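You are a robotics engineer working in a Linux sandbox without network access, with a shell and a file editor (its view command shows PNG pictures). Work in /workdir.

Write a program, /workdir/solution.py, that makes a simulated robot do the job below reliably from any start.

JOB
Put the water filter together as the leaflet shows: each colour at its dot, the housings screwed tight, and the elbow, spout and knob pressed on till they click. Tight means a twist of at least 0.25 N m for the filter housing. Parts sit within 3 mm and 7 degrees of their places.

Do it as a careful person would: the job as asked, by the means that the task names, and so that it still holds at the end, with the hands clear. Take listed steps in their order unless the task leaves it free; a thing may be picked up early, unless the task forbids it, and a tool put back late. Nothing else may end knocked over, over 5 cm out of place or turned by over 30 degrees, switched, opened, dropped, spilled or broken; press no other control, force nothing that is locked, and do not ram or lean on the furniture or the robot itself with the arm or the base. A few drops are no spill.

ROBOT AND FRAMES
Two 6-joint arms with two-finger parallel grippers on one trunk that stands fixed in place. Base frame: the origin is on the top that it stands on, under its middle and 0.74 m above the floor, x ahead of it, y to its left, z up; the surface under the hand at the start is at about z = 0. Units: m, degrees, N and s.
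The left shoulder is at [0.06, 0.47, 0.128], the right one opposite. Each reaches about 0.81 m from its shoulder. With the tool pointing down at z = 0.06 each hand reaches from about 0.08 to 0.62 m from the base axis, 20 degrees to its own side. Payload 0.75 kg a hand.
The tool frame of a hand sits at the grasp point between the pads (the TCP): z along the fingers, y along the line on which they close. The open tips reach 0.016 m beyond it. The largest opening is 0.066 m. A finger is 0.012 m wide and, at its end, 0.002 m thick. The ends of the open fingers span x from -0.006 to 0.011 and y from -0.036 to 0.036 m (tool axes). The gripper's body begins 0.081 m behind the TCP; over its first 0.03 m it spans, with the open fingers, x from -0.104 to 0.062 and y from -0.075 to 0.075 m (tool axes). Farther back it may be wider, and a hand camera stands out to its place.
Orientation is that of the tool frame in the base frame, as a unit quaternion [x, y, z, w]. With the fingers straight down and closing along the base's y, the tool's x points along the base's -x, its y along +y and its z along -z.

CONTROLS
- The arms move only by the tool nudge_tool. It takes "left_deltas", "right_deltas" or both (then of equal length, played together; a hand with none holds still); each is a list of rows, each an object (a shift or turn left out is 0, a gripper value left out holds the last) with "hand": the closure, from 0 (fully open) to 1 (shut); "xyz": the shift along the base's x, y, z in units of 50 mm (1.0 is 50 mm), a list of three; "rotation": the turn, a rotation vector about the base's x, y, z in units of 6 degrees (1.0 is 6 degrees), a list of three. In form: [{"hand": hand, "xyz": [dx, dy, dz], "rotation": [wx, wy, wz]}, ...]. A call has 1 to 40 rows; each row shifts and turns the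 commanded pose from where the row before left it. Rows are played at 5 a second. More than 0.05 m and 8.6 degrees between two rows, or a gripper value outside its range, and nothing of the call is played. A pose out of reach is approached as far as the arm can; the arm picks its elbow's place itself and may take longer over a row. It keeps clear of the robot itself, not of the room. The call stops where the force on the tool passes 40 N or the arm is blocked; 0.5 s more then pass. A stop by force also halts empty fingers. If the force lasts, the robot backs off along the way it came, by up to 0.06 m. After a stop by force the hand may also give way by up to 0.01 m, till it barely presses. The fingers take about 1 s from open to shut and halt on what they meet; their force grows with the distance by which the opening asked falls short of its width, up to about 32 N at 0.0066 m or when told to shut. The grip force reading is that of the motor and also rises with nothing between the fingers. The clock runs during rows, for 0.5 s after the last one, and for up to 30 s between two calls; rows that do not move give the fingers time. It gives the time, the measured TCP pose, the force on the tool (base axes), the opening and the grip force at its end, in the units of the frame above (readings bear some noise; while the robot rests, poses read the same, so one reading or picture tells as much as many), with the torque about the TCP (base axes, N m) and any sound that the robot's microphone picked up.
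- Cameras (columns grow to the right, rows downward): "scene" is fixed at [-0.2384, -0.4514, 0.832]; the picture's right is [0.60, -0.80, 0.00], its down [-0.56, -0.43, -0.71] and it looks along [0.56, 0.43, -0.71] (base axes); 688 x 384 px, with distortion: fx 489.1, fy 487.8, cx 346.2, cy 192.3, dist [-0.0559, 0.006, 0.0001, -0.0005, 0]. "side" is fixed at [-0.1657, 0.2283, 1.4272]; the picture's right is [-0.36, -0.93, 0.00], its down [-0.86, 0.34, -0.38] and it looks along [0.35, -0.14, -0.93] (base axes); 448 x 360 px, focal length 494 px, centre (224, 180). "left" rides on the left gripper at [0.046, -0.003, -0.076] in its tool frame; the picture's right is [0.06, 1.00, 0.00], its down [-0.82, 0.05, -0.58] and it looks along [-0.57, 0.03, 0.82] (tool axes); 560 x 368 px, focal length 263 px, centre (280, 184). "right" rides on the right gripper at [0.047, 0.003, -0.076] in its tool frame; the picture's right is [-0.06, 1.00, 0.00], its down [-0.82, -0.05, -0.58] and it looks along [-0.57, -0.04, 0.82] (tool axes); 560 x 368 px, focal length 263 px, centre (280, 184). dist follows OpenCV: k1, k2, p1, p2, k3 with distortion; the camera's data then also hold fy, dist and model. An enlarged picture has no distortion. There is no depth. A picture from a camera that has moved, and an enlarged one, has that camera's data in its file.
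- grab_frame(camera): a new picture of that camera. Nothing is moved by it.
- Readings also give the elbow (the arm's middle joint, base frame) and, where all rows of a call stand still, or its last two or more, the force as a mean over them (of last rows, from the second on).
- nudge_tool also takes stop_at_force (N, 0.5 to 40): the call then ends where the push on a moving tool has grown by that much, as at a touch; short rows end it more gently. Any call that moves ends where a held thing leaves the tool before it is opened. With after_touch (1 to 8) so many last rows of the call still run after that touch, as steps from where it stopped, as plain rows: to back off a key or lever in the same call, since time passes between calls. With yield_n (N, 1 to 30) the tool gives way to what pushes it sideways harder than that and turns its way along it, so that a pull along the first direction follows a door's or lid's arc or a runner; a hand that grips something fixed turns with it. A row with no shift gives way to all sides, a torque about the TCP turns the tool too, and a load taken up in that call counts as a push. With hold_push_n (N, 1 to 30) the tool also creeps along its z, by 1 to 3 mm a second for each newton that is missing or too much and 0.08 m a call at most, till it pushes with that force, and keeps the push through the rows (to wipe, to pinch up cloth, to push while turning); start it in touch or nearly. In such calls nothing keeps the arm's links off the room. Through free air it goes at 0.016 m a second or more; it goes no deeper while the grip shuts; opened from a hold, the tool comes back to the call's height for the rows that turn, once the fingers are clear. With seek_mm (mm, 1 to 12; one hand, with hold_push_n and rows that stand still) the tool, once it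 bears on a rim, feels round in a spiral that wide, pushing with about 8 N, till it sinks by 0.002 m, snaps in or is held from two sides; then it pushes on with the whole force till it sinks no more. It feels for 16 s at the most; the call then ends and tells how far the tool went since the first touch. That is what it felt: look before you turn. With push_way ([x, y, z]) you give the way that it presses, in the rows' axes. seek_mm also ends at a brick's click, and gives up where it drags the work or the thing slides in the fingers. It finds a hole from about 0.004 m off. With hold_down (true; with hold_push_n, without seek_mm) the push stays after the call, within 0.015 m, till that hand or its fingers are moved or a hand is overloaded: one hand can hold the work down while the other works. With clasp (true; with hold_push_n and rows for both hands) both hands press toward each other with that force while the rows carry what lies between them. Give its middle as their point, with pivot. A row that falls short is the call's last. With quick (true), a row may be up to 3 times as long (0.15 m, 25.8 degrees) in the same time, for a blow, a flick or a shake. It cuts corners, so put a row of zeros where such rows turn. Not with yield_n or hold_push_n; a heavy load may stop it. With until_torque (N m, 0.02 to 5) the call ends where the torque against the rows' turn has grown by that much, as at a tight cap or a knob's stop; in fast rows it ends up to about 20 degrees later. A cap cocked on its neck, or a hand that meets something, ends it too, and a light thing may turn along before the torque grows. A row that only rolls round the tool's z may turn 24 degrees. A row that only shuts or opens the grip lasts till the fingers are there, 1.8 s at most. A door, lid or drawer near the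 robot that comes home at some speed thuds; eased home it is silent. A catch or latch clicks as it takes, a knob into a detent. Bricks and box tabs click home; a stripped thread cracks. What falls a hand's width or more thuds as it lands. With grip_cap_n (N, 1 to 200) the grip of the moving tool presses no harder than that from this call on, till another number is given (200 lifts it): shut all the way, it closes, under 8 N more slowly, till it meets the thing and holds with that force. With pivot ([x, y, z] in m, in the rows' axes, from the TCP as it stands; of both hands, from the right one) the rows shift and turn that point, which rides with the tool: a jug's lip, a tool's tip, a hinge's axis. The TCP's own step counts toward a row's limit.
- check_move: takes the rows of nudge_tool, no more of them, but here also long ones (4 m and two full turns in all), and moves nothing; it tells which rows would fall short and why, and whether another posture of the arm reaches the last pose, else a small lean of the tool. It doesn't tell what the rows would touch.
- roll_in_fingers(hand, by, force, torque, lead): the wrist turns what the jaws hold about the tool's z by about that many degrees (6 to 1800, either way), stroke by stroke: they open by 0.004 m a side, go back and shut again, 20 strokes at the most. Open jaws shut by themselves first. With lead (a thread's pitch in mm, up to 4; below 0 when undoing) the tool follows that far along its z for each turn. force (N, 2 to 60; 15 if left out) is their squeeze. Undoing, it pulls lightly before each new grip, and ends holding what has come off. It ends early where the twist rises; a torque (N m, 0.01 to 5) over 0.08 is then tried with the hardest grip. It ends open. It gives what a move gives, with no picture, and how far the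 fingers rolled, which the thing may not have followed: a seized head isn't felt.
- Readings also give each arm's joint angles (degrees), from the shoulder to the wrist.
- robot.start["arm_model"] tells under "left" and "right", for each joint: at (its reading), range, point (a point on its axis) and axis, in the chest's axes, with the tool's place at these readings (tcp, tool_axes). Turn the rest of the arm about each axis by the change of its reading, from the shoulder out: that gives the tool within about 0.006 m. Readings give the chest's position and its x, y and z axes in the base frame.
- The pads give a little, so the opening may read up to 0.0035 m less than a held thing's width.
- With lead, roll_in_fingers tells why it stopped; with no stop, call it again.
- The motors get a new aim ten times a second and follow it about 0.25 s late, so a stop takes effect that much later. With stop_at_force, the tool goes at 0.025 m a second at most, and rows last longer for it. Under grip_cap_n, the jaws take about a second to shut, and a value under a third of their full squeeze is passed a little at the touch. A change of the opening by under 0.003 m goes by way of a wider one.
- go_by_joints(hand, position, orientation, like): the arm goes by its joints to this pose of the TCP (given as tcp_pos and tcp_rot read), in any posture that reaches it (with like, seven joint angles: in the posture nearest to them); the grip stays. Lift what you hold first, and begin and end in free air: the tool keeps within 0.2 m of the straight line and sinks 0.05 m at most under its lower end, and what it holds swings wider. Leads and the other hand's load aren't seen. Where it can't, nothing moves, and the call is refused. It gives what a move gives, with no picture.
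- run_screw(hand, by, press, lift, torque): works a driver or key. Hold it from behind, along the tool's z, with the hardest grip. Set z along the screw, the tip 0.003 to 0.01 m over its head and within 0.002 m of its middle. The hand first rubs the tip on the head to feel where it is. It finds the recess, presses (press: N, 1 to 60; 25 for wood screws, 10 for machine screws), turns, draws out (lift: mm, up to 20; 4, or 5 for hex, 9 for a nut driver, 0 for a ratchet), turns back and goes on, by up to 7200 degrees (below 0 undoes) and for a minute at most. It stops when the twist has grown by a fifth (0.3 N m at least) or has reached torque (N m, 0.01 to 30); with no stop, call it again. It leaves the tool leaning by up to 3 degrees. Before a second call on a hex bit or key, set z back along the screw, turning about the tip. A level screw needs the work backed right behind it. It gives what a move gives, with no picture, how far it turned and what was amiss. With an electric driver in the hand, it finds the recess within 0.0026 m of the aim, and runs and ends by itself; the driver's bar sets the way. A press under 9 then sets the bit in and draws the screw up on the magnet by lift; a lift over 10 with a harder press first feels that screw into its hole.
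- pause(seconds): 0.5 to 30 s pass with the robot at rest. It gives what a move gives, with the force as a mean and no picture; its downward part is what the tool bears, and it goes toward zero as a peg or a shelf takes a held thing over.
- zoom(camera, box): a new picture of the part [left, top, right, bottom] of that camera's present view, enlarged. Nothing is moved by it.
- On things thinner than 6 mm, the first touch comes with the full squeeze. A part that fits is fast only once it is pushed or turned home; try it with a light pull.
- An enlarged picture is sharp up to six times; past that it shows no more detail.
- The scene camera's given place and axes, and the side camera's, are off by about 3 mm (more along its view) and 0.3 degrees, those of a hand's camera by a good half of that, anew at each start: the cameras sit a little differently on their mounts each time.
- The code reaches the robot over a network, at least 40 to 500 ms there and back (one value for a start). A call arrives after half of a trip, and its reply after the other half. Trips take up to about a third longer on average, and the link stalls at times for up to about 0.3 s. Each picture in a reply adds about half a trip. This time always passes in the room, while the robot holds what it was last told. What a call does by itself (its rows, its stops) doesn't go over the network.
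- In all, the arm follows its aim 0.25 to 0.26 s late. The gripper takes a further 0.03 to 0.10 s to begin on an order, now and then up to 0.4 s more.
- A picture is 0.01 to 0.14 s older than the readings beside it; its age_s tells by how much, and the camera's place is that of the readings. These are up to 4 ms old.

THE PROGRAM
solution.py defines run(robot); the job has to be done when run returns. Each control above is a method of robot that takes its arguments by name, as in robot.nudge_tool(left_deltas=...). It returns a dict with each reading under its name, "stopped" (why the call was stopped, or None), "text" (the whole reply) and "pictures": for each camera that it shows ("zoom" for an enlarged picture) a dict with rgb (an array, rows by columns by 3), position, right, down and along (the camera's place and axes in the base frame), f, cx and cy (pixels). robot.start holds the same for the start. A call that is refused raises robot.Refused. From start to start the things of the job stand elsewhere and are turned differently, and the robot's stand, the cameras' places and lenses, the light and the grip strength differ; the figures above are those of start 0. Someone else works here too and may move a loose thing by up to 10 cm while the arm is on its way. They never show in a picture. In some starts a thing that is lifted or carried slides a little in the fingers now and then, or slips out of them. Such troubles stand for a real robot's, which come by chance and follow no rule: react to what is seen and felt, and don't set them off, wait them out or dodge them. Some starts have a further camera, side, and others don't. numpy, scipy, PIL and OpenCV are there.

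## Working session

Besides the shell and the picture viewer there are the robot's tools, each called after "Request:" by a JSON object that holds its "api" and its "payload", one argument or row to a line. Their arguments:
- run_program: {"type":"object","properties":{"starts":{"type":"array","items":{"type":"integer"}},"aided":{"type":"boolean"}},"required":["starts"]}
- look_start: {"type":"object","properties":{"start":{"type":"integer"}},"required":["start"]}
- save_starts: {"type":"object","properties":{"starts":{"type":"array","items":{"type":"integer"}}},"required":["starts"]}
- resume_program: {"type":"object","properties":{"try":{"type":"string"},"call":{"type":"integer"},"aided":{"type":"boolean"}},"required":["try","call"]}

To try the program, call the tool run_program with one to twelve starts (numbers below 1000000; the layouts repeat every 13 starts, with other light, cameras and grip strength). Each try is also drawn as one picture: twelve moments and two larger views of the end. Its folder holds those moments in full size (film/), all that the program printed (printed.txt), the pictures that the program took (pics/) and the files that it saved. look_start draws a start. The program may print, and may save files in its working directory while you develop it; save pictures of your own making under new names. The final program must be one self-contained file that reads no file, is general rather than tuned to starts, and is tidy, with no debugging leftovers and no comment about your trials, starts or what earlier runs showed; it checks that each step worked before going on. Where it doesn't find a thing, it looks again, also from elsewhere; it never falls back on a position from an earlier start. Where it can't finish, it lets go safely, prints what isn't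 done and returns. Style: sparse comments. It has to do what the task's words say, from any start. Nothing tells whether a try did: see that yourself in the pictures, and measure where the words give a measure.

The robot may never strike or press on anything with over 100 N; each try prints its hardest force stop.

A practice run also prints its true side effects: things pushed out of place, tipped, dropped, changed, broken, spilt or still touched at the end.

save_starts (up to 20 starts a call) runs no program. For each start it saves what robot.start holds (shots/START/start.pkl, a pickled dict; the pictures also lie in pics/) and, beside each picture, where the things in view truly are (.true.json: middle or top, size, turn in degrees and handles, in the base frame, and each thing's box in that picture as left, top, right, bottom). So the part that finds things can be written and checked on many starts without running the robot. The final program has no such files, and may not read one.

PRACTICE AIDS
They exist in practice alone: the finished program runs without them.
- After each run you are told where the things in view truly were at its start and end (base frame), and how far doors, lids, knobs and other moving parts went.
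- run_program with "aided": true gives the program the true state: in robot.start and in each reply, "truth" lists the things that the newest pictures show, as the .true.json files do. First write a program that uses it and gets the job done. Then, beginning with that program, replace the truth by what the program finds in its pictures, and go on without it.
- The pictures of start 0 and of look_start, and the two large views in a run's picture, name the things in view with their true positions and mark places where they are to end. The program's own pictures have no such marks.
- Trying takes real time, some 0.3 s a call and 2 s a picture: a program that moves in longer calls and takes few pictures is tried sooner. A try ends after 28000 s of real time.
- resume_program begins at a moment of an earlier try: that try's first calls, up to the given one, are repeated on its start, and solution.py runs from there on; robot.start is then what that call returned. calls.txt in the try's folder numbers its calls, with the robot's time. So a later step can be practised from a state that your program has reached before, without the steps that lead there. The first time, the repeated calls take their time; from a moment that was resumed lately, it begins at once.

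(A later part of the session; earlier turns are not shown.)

```bash
cd /workdir; ls dev dev/src runs | head -120; wc -l dev/src/*.py
```

```text
dev:
__pycache__
ba.py
build.sh
cal.pkl
cal1.py
cal2.py
cal3.py
dims.py
ds.py
e.py
ed.py
fing.py
fr.py
g.pkl
harness.py
kin0.py
lag.py
lib0.py
mont.py
ortho.py
release.py
replay.py
rr.py
sol.py
src
stiff.py
t1.py
t10.py
t11.py
t12.py
t13.py
t2.py
t20.py
t21.py
t22.py
t3.py
t4.py
t5.py
t6.py
t7.py
t8.py
t9.py
v0.py

dev/src:
a_geom.py
b_shapes.py
c_kin.py
d_view.py
e_arm.py
f_rig.py
g_find.py
g_parts.py
h_survey.py
i_plan.py
j_handle.py
k_job.py

runs:
002_start1
003_start1
004_start1
004_start10
004_start3
004_start8
005_start1
005_start4
005_start5
006_start1
007_start1
007_start8
008_start0
008_start12
008_start4
009_start1
009_start10
009_start11
009_start2
009_start3
009_start5
009_start6
009_start7
009_start8
009_start9
010_start1
011_start1
012_start1
013_start1
014_start1
015_start1
016_start1
017_start1
018_start1
019_start1
020_start1
021_start1
022_start1
023_start1
024_start1
025_start1
026_start1
027_start1
028_start1
029_start1
030_start2
030_start7
031_start2
032_start2
033_start1
034_start1
035_start1
   104 dev/src/a_geom.py
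   206 dev/src/b_shapes.py
   134 dev/src/c_kin.py
   292 dev/src/d_view.py
   223 dev/src/e_arm.py
   159 dev/src/f_rig.py
    62 dev/src/g_find.py
   192 dev/src/g_parts.py
   146 dev/src/h_survey.py
   179 dev/src/i_plan.py
   185 dev/src/j_handle.py
   261 dev/src/k_job.py
  2143 total
```

```bash
cd /workdir/dev; cat src/a_*.py src/b_*.py src/c_*.py
```

```text
"""Assembles the water filter: finds each part, fits a model to its edges, and sets it in its place."""
import contextlib
import functools
import itertools

import cv2
import numpy as np
from scipy.spatial.transform import Rotation

cv2.setNumThreads(1)

MM = 1e-3
DEG = np.pi / 180
UP = np.array([0.0, 0.0, 1.0])
norm = np.linalg.norm


class Trouble(Exception):
    """A step did not go as it should."""


# ---------------------------------------------------------------- geometry

def pose(R=None, p=(0, 0, 0)):
    T = np.eye(4)
    T[:3, 3] = p
    if R is not None:
        T[:3, :3] = R
    return T


def inv(T):
    return pose(T[:3, :3].T, -T[:3, :3].T @ T[:3, 3])


def apply(T, points):
    return np.asarray(points) @ T[:3, :3].T + T[:3, 3]


def moved(T, shift):
    return pose(T[:3, :3], T[:3, 3] + shift)


def rot(vector):
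    return cv2.Rodrigues(np.asarray(vector, float))[0]


def rot_y(angle):
    c, s = np.cos(angle), np.sin(angle)
    return np.array([[c, 0, s], [0, 1, 0], [-s, 0, c]])


def rot_z(angle):
    c, s = np.cos(angle), np.sin(angle)
    return np.array([[c, -s, 0], [s, c, 0], [0, 0, 1]])


def rot_vector(R):
    return Rotation.from_matrix(R).as_rotvec()


def exp_pose(x):
    return pose(rot(x[3:]), x[:3])


def log_pose(T):
    return np.r_[T[:3, 3], rot_vector(T[:3, :3])]


def unit(v):
    return v / (norm(v, axis=-1, keepdims=True) + 1e-12)


def angle_between(a, b):
    return np.arccos(np.clip(unit(a) @ unit(b), -1, 1))


def heading(v):
    return np.arctan2(v[1], v[0])


def wrap(angle):
    return (angle + np.pi) % (2 * np.pi) - np.pi


def tipped(azimuth, tilt):
    """Rotation that leans z, and with it x, by tilt toward the azimuth."""
    return rot_z(azimuth) @ rot_y(tilt)


def downward(azimuth, pitch):
    """Tool orientation: fingers down, leaning by pitch toward the azimuth of the tool's -x."""
    return rot_z(azimuth) @ rot_y(np.pi - pitch)


def circle(count):
    a = np.linspace(0, 2 * np.pi, count, endpoint=False)
    return np.c_[np.cos(a), np.sin(a), 0 * a]


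def along(a, b, count):
    return a + np.outer((np.arange(count) + 0.5) / count, np.subtract(b, a))


# ---------------------------------------------------------------- models

ANY = (np.nan,) * 3
TABLE, WOOD, PLATE, GREY = (120, 120, 122), (128, 99, 70), (184, 181, 174), (112, 112, 113)
BLACK, WHITE, BLUE, NAVY, RED = (36, 35, 34), (200, 195, 184), (42, 84, 150), (52, 74, 118), (142, 42, 32)
YELLOW, GREEN, ORANGE, BRASS = (182, 151, 37), (55, 133, 56), (183, 94, 31), (150, 112, 36)


class Shape:
    """Upright cones (x, y, z0, z1, r0, r1, bore, colour), a box and a bent tube; given in mm.
    A fit that scores under least, or from close by under close, is not this shape."""

    def __init__(self, cones=(), box=None, tube=None, colour=ANY, least=0.45, close=0.38):
        self.given = list(cones), box, list(tube or ())
        self.colour, self.least, self.close = np.array(colour, float), least, close
        self.cones = np.array([c[:7] for c in cones], float).reshape(-1, 7) * MM
        self.tints = np.array([c[7] if len(c) > 7 else colour for c in cones], float).reshape(-1, 3)
        self.box = None if box is None else np.array(box) * MM
        self.tube = np.zeros((0, 4)) if tube is None else np.array(tube) * MM
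        hull = [[x, y, z] + r * circle(16) for x, y, z0, z1, r0, r1, _ in self.cones for z, r in ((z0, r0), (z1, r1))]
        hull += [self.tube[:, :3] + np.outer(self.tube[:, 3], d) for d in np.r_[np.eye(3), -np.eye(3)]]
        if box is not None:
            hull.append(np.array(list(itertools.product((-1, 1), (-1, 1), (0, 1)))) * self.box)
        self.hull = np.vstack(hull)
        self.height = self.cones[:, 3].max() if box is None else self.box[2]
        self.radius = self.cones[:, 4:6].max() if box is None else norm(self.box[:2])
        self.middle, self.two_ended = np.array([0, 0, self.height / 2]), (self.cones[:, 6] > 0).all()
        self.reach = norm(self.hull - self.middle, axis=1).max()
        self.slide = min(0.3 * self.height, 0.015)  # how far it may slide down in the fingers

    def joined(self, part, T):
        """This shape with an upright part at T; what the part encloses is left out."""
        cones, box, tube = self.given
        x, y, z = T[:3, 3] / MM
        cones = [c for c in cones if np.hypot(c[0] - x, c[1] - y) > 1 or c[2] < z - 0.1 or c[3] > z + part.height / MM
                 or c[4] < part.cones[0, 6] / MM or c[4] > part.radius / MM]
        cones += [(x, y, z + c[2], z + c[3], *c[4:7], tint) for c, tint in zip(part.given[0], part.tints)]
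        return Shape(cones, box, tube + (placed(T, part.tube) / MM).tolist() or None, self.colour)

    def cast(self, origin, rays, up):
        """Depth and shaded colour of the first surface along each ray."""
        depth, colour = np.full(len(rays), np.inf), np.zeros((len(rays), 3))
        rows = np.arange(len(rays))

        def take(t, rise, tints):
            i = t.argmin(1)
            near = t[rows, i] < depth
            depth[near] = t[rows, i][near]
            colour[near] = (tints[i] * (0.64 + 0.36 * rise[rows, i])[:, None])[near]

        with np.errstate(all='ignore'):
            if len(self.cones):
                x, y, z0, z1, r0, r1, bore = self.cones.T
                ox, oy, (dx, dy, dz) = origin[0] - x, origin[1] - y, rays.T[:, :, None]
                flat, cross, off = dx * dx + dy * dy, ox * dx + oy * dy, ox * ox + oy * oy
                slope = (r1 - r0) / (z1 - z0)
                r = r0 + slope * (origin[2] - z0)
                a, b = flat - (slope * dz) ** 2, cross - r * slope * dz
                t = (-b - np.sqrt(b * b - a * (off - r * r))) / a
                z = origin[2] + t * dz
                rise = ((ox + t * dx) * up[0] + (oy + t * dy) * up[1]) / r0 - slope * up[2]
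                take(np.where((z > z0) & (z < z1) & (t > 0), t, np.inf), rise / np.hypot(1, slope), self.tints)
                above = origin[2] > z1
                t = (np.where(above, z1, z0) - origin[2]) / dz
                spot = np.hypot(ox + t * dx, oy + t * dy)
                hit = (spot < np.where(above, r1, r0)) & (t > 0)
                inner = (-cross + np.sqrt(cross * cross - flat * (off - bore * bore))) / flat
                z = origin[2] + inner * dz
                t = np.where(spot < bore, np.where((z > z0) & (z < z1), inner, np.inf), t)
                take(np.where(hit, t, np.inf), np.where(spot < bore, -0.8, np.where(above, up[2], -up[2])), self.tints)
            if len(self.tube):
                centres, r = self.tube[:, :3] - origin, self.tube[:, 3]
                a, b = (rays * rays).sum(1)[:, None], rays @ centres.T
                t = (b - np.sqrt(b * b - a * ((centres * centres).sum(1) - r * r))) / a
                take(np.where(t > 0, t, np.inf), 0 * b + 0.2, np.tile(self.colour if self.box is None else ANY, (len(r), 1)))
            if self.box is not None:
                low, high = (self.box * [-1, -1, 0] - origin) / rays, (self.box - origin) / rays
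                enter = np.minimum(low, high)
                t = enter.max(1)
                t = np.where((t > 0) & (t < np.maximum(low, high).min(1)), t, np.inf)
                take(t[:, None], 1.0 * (enter.argmax(1) == 2)[:, None], self.colour[None])
        return depth, colour

    def outline(self, origin):
        """Points and tangents of all lines that may show as edges from the origin."""
        points, tangents, rims = [], [], set()

        def line(a, b, count):
            points.append(along(a, b, count))
            tangents.append(np.tile(unit(b - a), (count, 1)))

        ring = circle(24 if self.box is not None else 36)
        for x, y, z0, z1, r0, r1, bore in self.cones:
            rims |= {(x, y, z1, r1), (x, y, z1, bore)}
            if z1 - z0 > 0.5 * MM:
                rims |= {(x, y, z0, r0), (x, y, z0, bore)}
            if z1 - z0 > 3 * MM:
                to = origin - [x, y, z0]
                spread = np.arccos(np.clip((r0 + (r1 - r0) * to[2] / (z1 - z0)) / norm(to[:2]), -1, 1))
                for a in (heading(to) + spread, heading(to) - spread):
                    out = rot_z(a)[:, 0]
                    line([x, y, z0] + r0 * out, [x, y, z1] + r1 * out, int(np.clip((z1 - z0) / r0 * 5, 1, 14)))
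        for x, y, z, r in sorted(rims):
            if r > 0:
                points.append([x, y, z] + r * ring)
                tangents.append(ring[:, [1, 0, 2]] * [-1, 1, 0])
        if len(self.tube):
            way = unit(np.gradient(self.tube[:, :3], axis=0))
            out = unit(np.cross(way, self.tube[:, :3] - origin)) * self.tube[:, 3:]
            points += [self.tube[:, :3] + out, self.tube[:, :3] - out]
            tangents += [way, way]
        if self.box is not None:
            corners = self.box * [[1, 1, 1], [-1, 1, 1], [-1, -1, 1], [1, -1, 1]]
            for a, b in zip(corners, np.roll(corners, 1, 0)):
                for drop in (0, self.box[2]) if not len(self.cones) else (0,):
                    line(a + 0.04 * (b - a) - drop * UP, b + 0.04 * (a - b) - drop * UP, int(20 * norm(b - a) / self.box[:2].sum()))
        return np.vstack(points), np.vstack(tangents)


BOSSES = [np.array([x, 31.0, 27.0]) * MM for x in (-85, 0, 85)]
DOTS = [(GREEN, -72, -42, 5.6), (ORANGE, 72, -42, 5.6), (BLUE, 85, -10, 6.8), ((45, 45, 45), 0, -10, 6.8)]


def base_shape():
    cones = [(x, y, 27, 27.2, r, r, 0, colour) for colour, x, y, r in DOTS] + [(0, -42, 27, 39.7, 4.7, 4.7, 0, BRASS)]
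    for x in (-85, 0, 85):
        cones += [(x, 31, 27, 38, 22.5, 22.5, 0, GREY), (x, 31, 38, 39.5, 22.5, 21, 0, GREY),
                  (x, 31, 39.5, 60.8, 5.85, 5.85, 0, GREY), (x, 31, 60.8, 62, 5.85, 4.65, 0, GREY)]
    cones += [(x, -42, 27, 42.2, 11.7, 11.3, 7.4, GREY) for x in (-100, 100)]
    return Shape(cones, box=(134.1, 69.2, 27), colour=PLATE)


def drum(radius, z0, z1, bore=0, low=0, high=0):
    """A cylinder whose lower and upper edges may be chamfered, as are then those of its bore."""
    profile = [(z0, radius - low), (z0 + low, radius), (z1 - high, radius), (z1, radius - high)]
    return [(0, 0, a, b, ra, rb, bore and bore + abs(ra - rb)) for (a, ra), (b, rb) in zip(profile, profile[1:]) if b > a]


def spout_neck():
    arc = [(24 - 24 * np.cos(a), 0, 87 + 24 * np.sin(a), 4) for a in np.linspace(0, np.pi, 24)]
    return [(0, 0, z, 4) for z in np.linspace(41, 84, 15)] + arc + [(48, 0, z, 4) for z in (84, 81, 78)]


BASE = base_shape()
BOARD = Shape(box=(150, 400, 12), colour=WOOD)
LEAFLET = Shape(box=(148.5, 209, 2), colour=(200, 197, 190))
SHAPES = {
    'seal': Shape(drum(27.5, 0, 5, 23.1, 0.9, 0.9), colour=BLACK, least=0.32, close=0.25),
    'washer': Shape(drum(15, 0, 6, 6.4, 1, 1), colour=RED, least=0.28),
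    'sediment cartridge': Shape(drum(18, 0, 61.8, 6.5), colour=WHITE),
    'carbon cartridge': Shape(drum(18, 0, 61.8, 6.5), colour=BLACK, close=0.25),
    'mineral cartridge': Shape(drum(18, 0, 61.8, 6.5), colour=BLUE, least=0.33),
    'cap': Shape(drum(21.9, 0, 12, 0, 0.8, 0.8), colour=YELLOW, least=0.33),
    'housing': Shape(drum(27, 0, 11.7) + [(0, 0, 11.7, 70.5, 27, 27, 0, ANY)] + drum(27, 70.5, 89, high=2), colour=NAVY),
    'flow limiter': Shape(drum(7, 0, 17.8, 2.5), colour=GREEN, least=0.28),
    'check valve': Shape(drum(7, 0, 17.8, 2.5), colour=ORANGE, least=0.28),
    'elbow': Shape(drum(16.5, 0, 38, high=3), tube=[(x, 0, 32, 5) for x in np.linspace(18, 35, 8)], colour=WHITE),
    'spout': Shape(drum(16.5, 0, 38, high=3), tube=spout_neck(), least=0.52),
    'knob': Shape(drum(14, 0, 20, high=2), colour=BLACK, close=0.22),
}
MOUTHS = {'knob': 5.5, 'cap': 18.5}  # radii (mm) of the hollows by which alone these parts' ends differ


def flipped(shape, T):
    return T @ pose(None, UP * shape.height) @ np.diag([1.0, -1, -1, 1])


class Thing:
    def __init__(self, kind, T):
        self.kind, self.T = kind, T
        self.shape = {'base': BASE, 'board': BOARD, 'leaflet': LEAFLET}.get(kind) or SHAPES[kind]
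        self.score = 0.0

    def at(self, T):
        twin = Thing(self.kind, T)
        twin.shape = self.shape
        return twin

    @property
    def centre(self):
        return apply(self.T, self.shape.middle)

    @property
    def axis(self):
        return self.T[:3, 2]

    def cast(self, origin, rays):
        return self.shape.cast(apply(inv(self.T), origin), rays @ self.T[:3, :3], self.T[2, :3])


def cast(things, origin, rays):
    """Depth, colour and the index of the thing that each ray meets first (-1: none)."""
    depth, colour, which = np.full(len(rays), np.inf), np.full((len(rays), 3), np.nan), np.full(len(rays), -1)
    ways = unit(rays)
    for i, thing in enumerate(things):
        to = thing.centre - origin
        near = np.flatnonzero(to @ to - np.maximum(ways @ to, 0) ** 2 < thing.shape.reach ** 2)
        if len(near):
            t, c = thing.cast(origin, rays[near])
            first = t < depth[near]
            depth[near[first]], colour[near[first]], which[near[first]] = t[first], c[first], i
    table = (which < 0) & (rays[:, 2] < -1e-3)
    depth[table], colour[table] = -origin[2] / rays[table, 2], TABLE
    return depth, colour, which


# ---------------------------------------------------------------- the arms' geometry

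SIDES = ('left', 'right')
SHOULDER = {'left': np.array([0.06, 0.47, 0.128]), 'right': np.array([0.06, -0.47, 0.128])}
UPPER, FORE, HAND = np.array([0.06, 0, 0.3]), 0.3, 0.1997
JOINT_LOW = np.array([-170, -100, 22, -170, 14, -170]) * DEG
JOINT_HIGH = np.array([170, 66, 168, 170, 122, 170]) * DEG
OPEN = 0.066
TIP = np.array([0.0025, 0, 0.016])


def chain(side, q):
    """Poses of the upper arm, the forearm and the tool."""
    upper = pose(rot_z(q[0]) @ rot_y(q[1]), SHOULDER[side])
    fore = pose(upper[:3, :3] @ rot_y(q[2]) @ rot_z(q[3]), apply(upper, UPPER))
    R = fore[:3, :3] @ rot_y(q[4]) @ rot_z(q[5])
    return upper, fore, pose(R, apply(fore, UP * FORE) + R[:, 2] * HAND)


def joint_axes(links):
    upper, fore, tool = links
    wrist = apply(fore, UP * FORE)
    return (np.array([upper[:3, 3]] * 2 + [fore[:3, 3]] * 2 + [wrist] * 2),
            np.array([UP, upper[:3, 1], upper[:3, 1], fore[:3, 2], fore[:3, 1], tool[:3, 2]]))


def joints_for(side, T):
    w = T[:3, 3] - T[:3, 2] * HAND - SHOULDER[side]
    d, length, crook = norm(w), norm(UPPER), np.arctan2(UPPER[0], UPPER[2])
    a = np.arccos(np.clip((length ** 2 + d * d - FORE ** 2) / (2 * length * d), -1, 1))
    b = np.arccos(np.clip((d * d - length ** 2 - FORE ** 2) / (2 * FORE * length), -1, 1))
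    q = [heading(w), np.arctan2(norm(w[:2]), w[2]) - a - crook, b + crook]
    M = (rot_z(q[0]) @ rot_y(q[1] + q[2])).T @ T[:3, :3]
    return np.array(q + [heading(M[:, 2]), np.arccos(np.clip(M[2, 2], -1, 1)), np.arctan2(M[2, 1], -M[2, 0])])


def gravity_torque(side, q):
    links = chain(side, q)
    points, axes = joint_axes(links)
    torque = np.zeros(6)
    for mass, link, spot, n in zip((0.8, 0.9, 0.9), links, (UPPER / 2, UP * FORE / 2, (-0.012, 0, -0.11)), (2, 4, 6)):
        lever = apply(link, spot) - points[:n]
        torque[:n] += 9.8 * mass * (axes[:n, 1] * lever[:, 0] - axes[:n, 0] * lever[:, 1])
    return torque


def mirrored(rows):
    return np.array([(x, s * y, z, r) for x, y, z, r in rows for s in ((1, -1) if y else (1,))], float) * MM


# Spheres (x, y, z, r) that cover the links; the fingers' y counts outward from their pads.
UPPER_BALLS = mirrored([(0, 22, z, 34) for z in (120, 180, 240, 295)] + [(60, 22, 300, 36)])
FORE_BALLS = mirrored([(0, 0, z, 46) for z in (50, 110, 170, 230, 295)])
HAND_BALLS = mirrored([(0, 0, z, 42) for z in (-190, -160, -130)] + [(x, y, -97, 17) for x in (-16, 14) for y in (0, 30, 60)]
                      + [(x, 12, z, 17) for x, z in ((-55, -118), (-86, -98), (-86, -122))] + [(48, 0, -82, 16), (32, 0, -98, 14)])
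FINGER_BALLS = mirrored([(x, 1.2, 14.8, 1.2) for x in (-1.6, 2.5, 6.6)] + [(x, 2.6, 7, 2.2) for x in (-3.2, 2.5, 7.8)]
                        + [(x, 4.4, -3, 3) for x in (-6, 2, 10)] + [(x, 6.8, -15, 4) for x in (-9, 2, 12)]
                        + [(x, 9.5, -28, 5.5) for x in (-12, 13)] + [(x, 13, -43, 9) for x in (-14, 0, 16)]
                        + [(x, 17, -63, 14) for x in (-11, 13)])
FINGER_HULLS = [np.array(h) * MM for h in (
    [(8, -0.6, 17), (-3, -0.6, 17), (8, 2.5, 17), (-24, 4, -45), (24, 4, -45), (25, 18, -45), (-24, 18, -45)],
    [(x, y, z) for x, z in ((23, -32), (29, -41), (-5, -45), (20, -60), (-24, -70)) for y in (2, 34)])]


def finger_balls(gap):
    return FINGER_BALLS + np.outer(np.sign(FINGER_BALLS[:, 1]), [0, gap / 2, 0, 0])


def placed(T, balls):
    return np.c_[apply(T, balls[:, :3]), balls[:, 3]]


def arm_balls(side, q, gap):
    upper, fore, tool = chain(side, q)
    return np.vstack([placed(upper, UPPER_BALLS), placed(fore, FORE_BALLS), placed(tool, HAND_BALLS),
                      placed(tool, finger_balls(gap))])


class Calibration:
    """Kalman filter for what the readings miss: joint offsets, sag, camera mounts; and the base's place."""

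    def __init__(self):
        names = ('left', 'right', 'scene', 'side')
        self.camera = {name: slice(6 * i, 6 * i + 6) for i, name in enumerate(names)}
        self.offset = {'left': slice(24, 30), 'right': slice(30, 36)}
        self.sag = {'left': slice(36, 40), 'right': slice(40, 44)}
        self.base = slice(44, 47)
        self.x = np.zeros(47)
        self.x[36:44] = np.tile([-0.02, -0.14, -0.2, -0.27], 2) * DEG
        self.P = np.diag(np.r_[np.tile([1.5 * MM] * 3 + [0.25 * DEG] * 3, 2),
                               np.tile([2.5 * MM] * 2 + [5 * MM] + [0.3 * DEG] * 3, 2),
                               np.full(12, 2.5 * DEG), np.tile([0.03, 0.08, 0.15, 0.2], 2) * DEG, 1, 1, 1] ** 2)

    def bend(self, side, q, x=None):
        x = self.x if x is None else x
        return x[self.offset[side]] + np.r_[0, x[self.sag[side]], 0] * gravity_torque(side, q)

    def tool(self, side, q, x=None):
        return chain(side, q + self.bend(side, q, x))[2]

    def base_pose(self, x=None):
        bx, by, yaw = (self.x if x is None else x)[self.base]
        return pose(rot_z(yaw), (bx, by, BOARD.height))

    def free_base(self, T, spread):
        self.x[self.base] = T[0, 3], T[1, 3], heading(T[:3, 0])
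        self.P[self.base, :] = self.P[:, self.base] = 0
        self.P[self.base, self.base] = np.diag([spread, spread, spread / 0.1]) ** 2

    def loosen_base(self, spread):
        self.P[self.base, self.base] += np.diag([spread, spread, spread / 0.15]) ** 2

    def update(self, error, noise, states, gate=np.inf):
        """Drives error(x) to zero; returns False, and changes nothing, if it is too unlikely."""
        states = np.r_[tuple(states)]
        x = self.x
        for _ in range(3):
            e = error(x)
            J = np.zeros((len(e), len(x)))
            for i in states:
                J[:, i] = (error(x + 1e-5 * (np.arange(len(x)) == i)) - e) / 1e-5
            S = J @ self.P @ J.T + noise
            K = self.P @ J.T @ np.linalg.inv(S)
            innovation = e + J @ (self.x - x)
            x, last = self.x - K @ innovation, x
            if norm(x - last) < 2e-3:
                break
        self.surprise = innovation @ np.linalg.solve(S, innovation)
        if self.surprise > gate:
            return False
        self.x, self.P = x, self.P - K @ S @ K.T
        return True
```

```bash
cd /workdir/dev; cat src/d_*.py
```

```text
# ---------------------------------------------------------------- pictures and edge fitting

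def tint(rgb):
    light = np.log(rgb + 10)
    return light - light.mean(-1, keepdims=True)


def likeness(rgb, colour, shades=(-0.3, 0.25)):
    """0 to 1: how well rgb passes for the colour, within that range of log brightness; 1 for an unknown colour."""
    colour = np.asarray(colour, np.float32)
    light = np.log((rgb.max(-1) + 8) / (colour.max(-1) + 8))
    shade = np.clip(light, *shades)
    r, g, b = np.moveaxis(np.log(rgb + 10), -1, 0)
    r0, g0, b0 = np.moveaxis(np.log(colour * np.exp(shade)[..., None] + 10), -1, 0)
    u, v = r0 - g0 + 1e-3, b0 - g0
    du, dv, size = r - g - u, b - g - v, np.hypot(u, v)
    deep, hue = (du * u + dv * v) / size, (du * v - dv * u) / size
    like = np.exp(-0.5 * ((deep / (0.13 + 0.14 * size)) ** 2 + (hue / (0.13 + 0.06 * size)) ** 2 + ((light - shade) / 0.22) ** 2))
    return np.nan_to_num(like, nan=1.0)


def evidence(rgb, colour):
    """0 to 1 for each pixel: its likeness to the colour, or without one, how sharp a line it lies on."""
    if colour.max() < 50:
        return np.clip((78 - rgb.max(2)) / 30, 0, 1)
    if np.isnan(colour[0]):
        light = np.log(cv2.GaussianBlur(rgb.max(2), (0, 0), 0.8) + 10)
        return np.clip(np.abs(light - cv2.GaussianBlur(light, (0, 0), 2)) / 0.06 - 0.3, 0, 1)
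    return likeness(rgb, colour, (-0.1, 0.5) if colour.min() > 150 else (-0.6, 0.2))


class View:
    """A picture without distortion, with the pixels that the robot hides and the camera's corrected pose."""

    def __init__(self, picture, camera, calibration, mount=None):
        rgb = np.asarray(picture['rgb'])
        self.f, self.centre = picture['f'], np.array([picture['cx'], picture['cy']]) - 0.5
        if 'dist' in picture:
            def matrix(fy):
                return np.array([[self.f, 0, self.centre[0]], [0, fy, self.centre[1]], [0, 0, 1]])
            rgb = cv2.undistort(rgb, matrix(picture.get('fy', self.f)), np.array(picture['dist'], float), None, matrix(self.f))
        self.rgb, self.gain = np.ascontiguousarray(rgb), np.ones(3, np.float32)
        self.size = np.array(rgb.shape[1::-1])
        self.hidden, self.maps = np.zeros(rgb.shape[:2], np.uint8), {}
        u, _, v = np.linalg.svd(np.array([picture['right'], picture['down'], picture['along']]).T)
        self.given = pose(u @ v, picture['position'])
        self.camera, self.calibration, self.mount = camera, calibration, mount
        self.q = None if mount is None else joints_for(camera, self.given @ inv(mount))
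        self.refresh()

    def pose_for(self, x):
        given = self.given if self.q is None else self.calibration.tool(self.camera, self.q, x) @ self.mount
        return given @ exp_pose(x[self.calibration.camera[self.camera]])

    def refresh(self):
        self.T = self.pose_for(self.calibration.x)
        self.origin = self.T[:3, 3]

    def project(self, points):
        p = (points - self.origin) @ self.T[:3, :3]
        return p[..., :2] / np.maximum(p[..., 2:], 1e-3) * self.f + self.centre, p[..., 2]

    def rays(self, uv):
        return np.concatenate([(uv - self.centre) / self.f, np.ones(uv.shape[:-1] + (1,))], -1) @ self.T[:3, :3].T

    def on_level(self, uv, z):
        rays = self.rays(uv)
        return self.origin + rays * (z - self.origin[2]) / np.minimum(rays[..., 2:], -1e-3)

    def sample(self, uv):
        uv = uv.astype(np.float32)
        flat = uv.reshape(len(uv), -1, 2)
        rgb = cv2.remap(self.rgb, flat, None, cv2.INTER_LINEAR, borderMode=cv2.BORDER_REPLICATE)
        return rgb.reshape(uv.shape[:-1] + (3,)) * self.gain

    def shows(self, uv):
        inside = ((uv > 3) & (uv < self.size - 4)).all(-1)
        at = np.clip(uv, 0, self.size - 1).astype(int)
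        return inside & (self.hidden[at[..., 1], at[..., 0]] == 0)

    def hide_balls(self, balls):
        uv, depth = self.project(balls[:, :3])
        for spot, z, r in zip(uv, depth, balls[:, 3]):
            if z > 1.5 * r and np.abs(spot).max() < 1e4:
                cv2.circle(self.hidden, tuple(spot.astype(int).tolist()), int((1.15 * r + 0.004) * self.f / z), 1, -1)

    def hide_fingers(self, gap):
        tool = self.calibration.tool(self.camera, self.q)
        for hull, sign in itertools.product(FINGER_HULLS, (1, -1)):
            uv, _ = self.project(apply(tool, (hull + [0, gap / 2, 0]) * [1, sign, 1]))
            cv2.fillConvexPoly(self.hidden, cv2.convexHull(uv.astype(np.int32)), 1)

    def covered(self, things, colour=None):
        """1 where the robot or a known thing is; given a colour, the base counts only where it might pass for that."""
        mask = self.hidden.copy()
        for thing in things:
            uv, depth = self.project(apply(thing.T, thing.shape.hull))
            if thing.kind == 'board' or depth.max() < 0.03 or (depth.min() < 0.01 and thing.kind != 'leaflet'):
                continue
            margin = int(min(0.006 * self.f / depth.max(), 12)) + 2
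            if thing.kind == 'base' and colour is not None:
                uv = np.mgrid[1:self.size[1]:3, 1:self.size[0]:3][::-1].transpose(1, 2, 0).astype(float)
                _, rgb, which = cast([thing], self.origin, self.rays(uv).reshape(-1, 3))
                rgb = np.nan_to_num(rgb).reshape(*uv.shape[:2], 3).astype(np.float32)
                alike = ((evidence(rgb, colour) > 0.2) | (rgb.max(2) == 0)) & (which.reshape(uv.shape[:2]) == 0)
                mask |= cv2.dilate(cv2.resize(alike.astype(np.uint8), tuple(self.size.tolist())), np.ones((margin, margin), np.uint8))
            else:
                hull = cv2.convexHull(np.clip(uv, -2e4, 2e4).astype(np.int32))
                cv2.fillConvexPoly(mask, hull, 1)
                cv2.polylines(mask, [hull], True, 1, margin)
        return mask

    def evidence(self, colour):
        key = str(colour)
        if key not in self.maps:
            step = 2 if colour.max() > 50 else 1
            small = cv2.resize(self.rgb, None, fx=1 / step, fy=1 / step, interpolation=cv2.INTER_AREA) * self.gain
            self.maps[key] = cv2.resize((255 * evidence(small, colour)).astype(np.uint8), tuple(self.size.tolist()))
        return self.maps[key] / np.float32(255)

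    def balance(self, things):
        """Takes out colour cast and exposure, by the table, the board and the base's plate."""
        uv = np.mgrid[6:self.size[0]:14, 6:self.size[1]:14].reshape(2, -1).T.astype(float)
        uv = uv[self.shows(uv)]
        rays = self.rays(uv)
        depth, colour, which = cast(things, self.origin, rays)
        spot = self.origin + rays * np.minimum(depth, 9)[:, None]
        flat = (spot[:, 0] > 0) & (spot[:, 0] < 0.56) & (np.abs(spot[:, 1]) < 0.55) & (spot[:, 2] < 0.0125)
        self.gain[:] = 1
        seen = self.sample(uv) + 1
        known = flat | (norm(colour - PLATE, axis=1) < 1)
        for _ in range(2 * (known.sum() > 12)):
            warm = seen[flat, 0] * self.gain[0] > 1.42 * seen[flat, 2] * self.gain[2]
            colour[flat] = np.where(warm[:, None], WOOD, TABLE)
            ratio = np.log(colour[known] / seen[known])
            light = ratio.mean(1, keepdims=True)
            self.gain[:] = np.exp(np.median(ratio - light, 0) + np.percentile(light, 40))


class Edges:
    """The edge points that a thing should show in a view, each with the colours to its two sides."""

    def __init__(self, view, thing, others):
        self.view = view
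        points, tangents = thing.shape.outline(apply(inv(thing.T), view.origin))
        uv, depth = view.project(apply(thing.T, points))
        way = unit(view.project(apply(thing.T, points + 1e-4 * tangents))[0] - uv)
        normal = np.c_[way[:, 1], -way[:, 0]]
        self.scale = view.f / max(np.median(depth), 0.03)
        keep = (depth > 0.03) & view.shows(uv) & view.shows(uv + 3 * normal) & view.shows(uv - 3 * normal)
        points, uv, depth, normal = points[keep], uv[keep], depth[keep], normal[keep]
        step = max(1.0, self.scale * 0.4 * MM)
        rays = view.rays(uv + np.array([-0.3, 0.3, -2, 2])[:, None, None] * step * normal).reshape(-1, 3)
        t, colour, which = cast([thing] + others, view.origin, rays)
        t, colour, own = t.reshape(4, -1), colour.reshape(4, -1, 3), which.reshape(4, -1) == 0
        contrast = colour[1] - colour[0]
        rim = own[0] != own[1]
        fold = own[0] & own[1] & ((norm(contrast, axis=1) > 30) | (np.isnan(colour[0, :, 0]) != np.isnan(colour[1, :, 0])))
        fold &= ~(norm(colour[3] - colour[2] - contrast, axis=1) > 0.45 * norm(contrast, axis=1))
        keep = (rim | fold) & (np.abs(np.minimum(t[0], t[1]) - depth) < 0.006)
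        keep &= ~(rim & (norm(contrast, axis=1) < 12) & (colour[0].max(1) < 60))
        self.points, self.uv, self.normal, self.rim = points[keep], uv[keep], normal[keep], rim[keep]
        self.colours, self.own = colour[2:, keep].astype(np.float32), own[2:, keep]
        self.gain, self.shades, self.shaded = 1.0, (-0.6, 0.35), len(self) > 7 and np.median(depth) < 0.17
        if self.shaded:  # by the hand itself
            seen = view.sample(self.uv + np.array([-3, 3])[:, None, None] * step * self.normal).max(-1)
            expected = np.nan_to_num(self.colours.max(-1), nan=100)
            self.gain, self.shades = np.clip(np.percentile(expected, 75) / (np.percentile(seen, 75) + 1), 1, 2), (-0.9, 0.35)

    def __len__(self):
        return len(self.points)

    def match(self, a, b, rows=slice(None)):
        """0 to 1: how well the colours a and b, seen to the two sides, suit each edge."""
        expected, own, a, b = self.colours[:, rows, None], self.own[:, rows, None], a * self.gain, b * self.gain
        want, got = expected[1] - expected[0], b - a
        strong, size = norm(want, axis=-1), norm(got, axis=-1)
        same_way = np.clip((want * got).sum(-1) / (strong * size + 1), 0, 1) ** 2
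        score = np.minimum(1, size / np.clip(np.nan_to_num(0.4 * strong), 14, 36)) * np.where(strong > 50, same_way, 1)
        for seen, colour, mine in zip((a, b), expected, own):
            least = np.where(mine, 0.05, 0.6)
            score = score * (least + (1 - least) * np.sqrt(likeness(seen, colour, self.shades)))
        if self.shaded:
            (a, b), (a0, b0) = tint(np.array([a, b])), tint(expected)
            right = [np.where(mine, (norm(c0, axis=-1) > 0.45) * np.clip(((c * unit(c0)).sum(-1) - 0.6 * norm(c, axis=-1)) / 0.08, 0, 1), 1)
                     for c, c0, mine in zip((a, b), (a0, b0), own)]
            change = ((b - a) * unit(b0 - a0)).sum(-1) / (0.35 * norm(b0 - a0, axis=-1) + 0.05)
            change = np.where(norm(b0 - a0, axis=-1) > 0.4, change, size / 30 * own.all(0))
            score = np.fmax(score, np.clip(change, 0, 1) * right[0] * right[1])
        return score

    def best_shift(self, reach):
        """The shift in the picture, within reach (m), under which the edges match best."""
        step = max(1.5, reach * self.scale / 8)
        span = np.arange(-8, 9) * min(step, reach * self.scale / 8)
        shifts = np.stack(np.meshgrid(span, span), -1).reshape(-1, 2)
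        rows = slice(None, None, len(self) // 70 + 1)
        uv, across = self.uv[rows, None] + shifts, self.normal[rows, None] * step
        scores = self.match(self.view.sample(uv - across), self.view.sample(uv + across), rows).mean(0)
        return shifts[scores.argmax()], scores.max()

    def search(self, T, shift, reach):
        """Looks across each edge for the best match within reach (px)."""
        self.uv = self.view.project(apply(T, self.points))[0] + shift
        step = max(1.0, reach / 9, 0.25 * MM * self.scale)
        count = int(np.ceil(reach / step))
        offsets = np.arange(-count - 2, count + 3) * step
        seen = self.view.sample(self.uv[:, None] + offsets[:, None] * self.normal[:, None])
        slope = norm(seen[:, 3:-1] - seen[:, 1:-3], axis=-1)
        score = self.match(seen[:, :-4], seen[:, 4:]) * np.minimum(1, 0.3 + slope / (norm(seen[:, 4:] - seen[:, :-4], axis=-1) + 1))
        score[:, 1:-1] *= (slope[:, 1:-1] >= slope[:, :-2]) & (slope[:, 1:-1] > slope[:, 2:])
        offsets, rows = offsets[2:-2], np.arange(len(self))
        i = 1 + (score * np.exp(-0.7 * (offsets / reach) ** 2))[:, 1:-1].argmax(1)
        a, b, c = slope[rows, i - 1], slope[rows, i], slope[rows, i + 1]
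        found = offsets[i] + step * np.clip(0.5 * (a - c) / (a - 2 * b + c - 1e-6), -0.6, 0.6)
        self.target = (self.uv * self.normal).sum(1) + found
        self.weight = score[rows, i] * (score[rows, i] > 0.15)

    def linearise(self, T, pivot):
        """Misses (px), and their change with a shift of T and a turn about the pivot, in T's own axes."""
        uv, depth = self.view.project(apply(T, self.points))
        pull = np.c_[self.normal * self.view.f, -((uv - self.view.centre) * self.normal).sum(1)] / depth[:, None]
        pull = pull @ self.view.T[:3, :3].T @ T[:3, :3]
        return self.target - (uv * self.normal).sum(1), np.c_[pull, np.cross(self.points - pivot, pull)]


FREE = np.array([0.03, 0.03, 0.03, 0.3, 0.3, 0.3])
LEVEL = np.array([0.03, 0.03, 0.0005, 0.003, 0.003, 0.3])


def fit(thing, views, others, reach, spread=FREE, anchor=None, axes=np.eye(3), doubt=1e-6, hunt=0.0, make=Edges):
    """Moves the thing, by up to reach, onto its edges in the views; sets its score and returns the information
    about its pose. It may stray from the anchor by spread, along and about the axes; each view by doubt."""
    pivot = thing.shape.middle
    anchor = (thing.T if anchor is None else anchor) @ pose(None, pivot)
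    turn = np.kron(np.eye(2), axes.T @ thing.T[:3, :3])
    prior = turn.T @ np.diag(1 / np.asarray(spread) ** 2) @ turn
    info, thing.score, thing.edges = np.zeros((6, 6)), 0.0, []
    offsets = {view: np.zeros(2) for view in views}
    for stage, share in enumerate((1, 0.7, 0.4, 0.2, 0)):
        if stage in (0, 2, 4):
            sets = [e for e in (make(view, thing, others) for view in views) if len(e) > 7]
        if not sets:
            return info
        for e in sets:
            if hunt and stage == 0:
                offsets[e.view] = e.best_shift(hunt)[0]
            e.blur = max(1.0, 0.45 * MM * e.scale)
            e.reach = max(reach * share * e.scale, 2 + e.blur)
            e.search(thing.T, offsets[e.view], e.reach)
        for _ in range(3):
            info, pull, links = np.zeros((6, 6)), np.zeros(6), []
            for e in sets:
                miss, J = e.linearise(thing.T, pivot)
                e.miss = miss - e.normal @ offsets[e.view]
                weight = e.weight / (1 + (e.miss / (0.3 * e.reach)) ** 2) ** 2 / (0.3 * e.reach) ** 2
                rows = np.c_[J, miss, e.normal]
                sums = (rows.T * weight) @ rows
                links.append(np.linalg.solve(sums[7:, 7:] + np.eye(2) / (doubt * e.scale) ** 2, sums[7:, :7]))
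                sums = sums[:6, :7] - sums[:6, 7:] @ links[-1]
                info, pull = info + sums[:, :6], pull + sums[:, 6]
            middle = thing.T @ pose(None, pivot)
            step = np.linalg.solve(info + prior, pull + prior @ log_pose(inv(middle) @ anchor))
            thing.T = middle @ exp_pose(step) @ pose(None, -pivot)
            for e, link in zip(sets, links):
                offsets[e.view] = link[:, 6] - link[:, :6] @ step
    for e in sets:
        e.hits = (e.weight * np.exp(-0.5 * (e.miss / e.blur) ** 2)).sum()
    thing.edges, thing.score = sets, sum(e.hits for e in sets) / (sum(map(len, sets)) + 5 * len(views))
    return info


class FingerEdges(Edges):
    """The outline of the open fingers' ends, in the tool's frame."""

    def __init__(self, view, tool, others):
        corners = np.array([(17.3, 9.8, -20), (7.2, 0.3, 16), (-2.2, 0, 16), (-14.7, 3.2, -20)]) * MM + [0, tool.gap / 2 + 0.5 * MM, 0]
        points, normals = [], []
        for sign in (1, -1):
            ends = corners * [1, sign, 1]
            uv = view.project(apply(tool.T, ends))[0]
            for i, count in enumerate((14, 10, 14)):
                way = unit(uv[i + 1] - uv[i])
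                normal = np.array([way[1], -way[0]])
                points.append(along(ends[i], ends[i + 1], count + 2)[1:-1])
                normals.append(np.tile(normal * np.sign(normal @ (uv[i] - uv.mean(0))), (count, 1)))
        self.view, self.points, self.normal, self.scale = view, np.vstack(points), np.vstack(normals), view.f / 0.1

    def match(self, a, b, rows=slice(None)):
        return np.clip((b.max(-1) - a.max(-1) - 15) / 35, 0, 1) * (a.max(-1) < 75)
```

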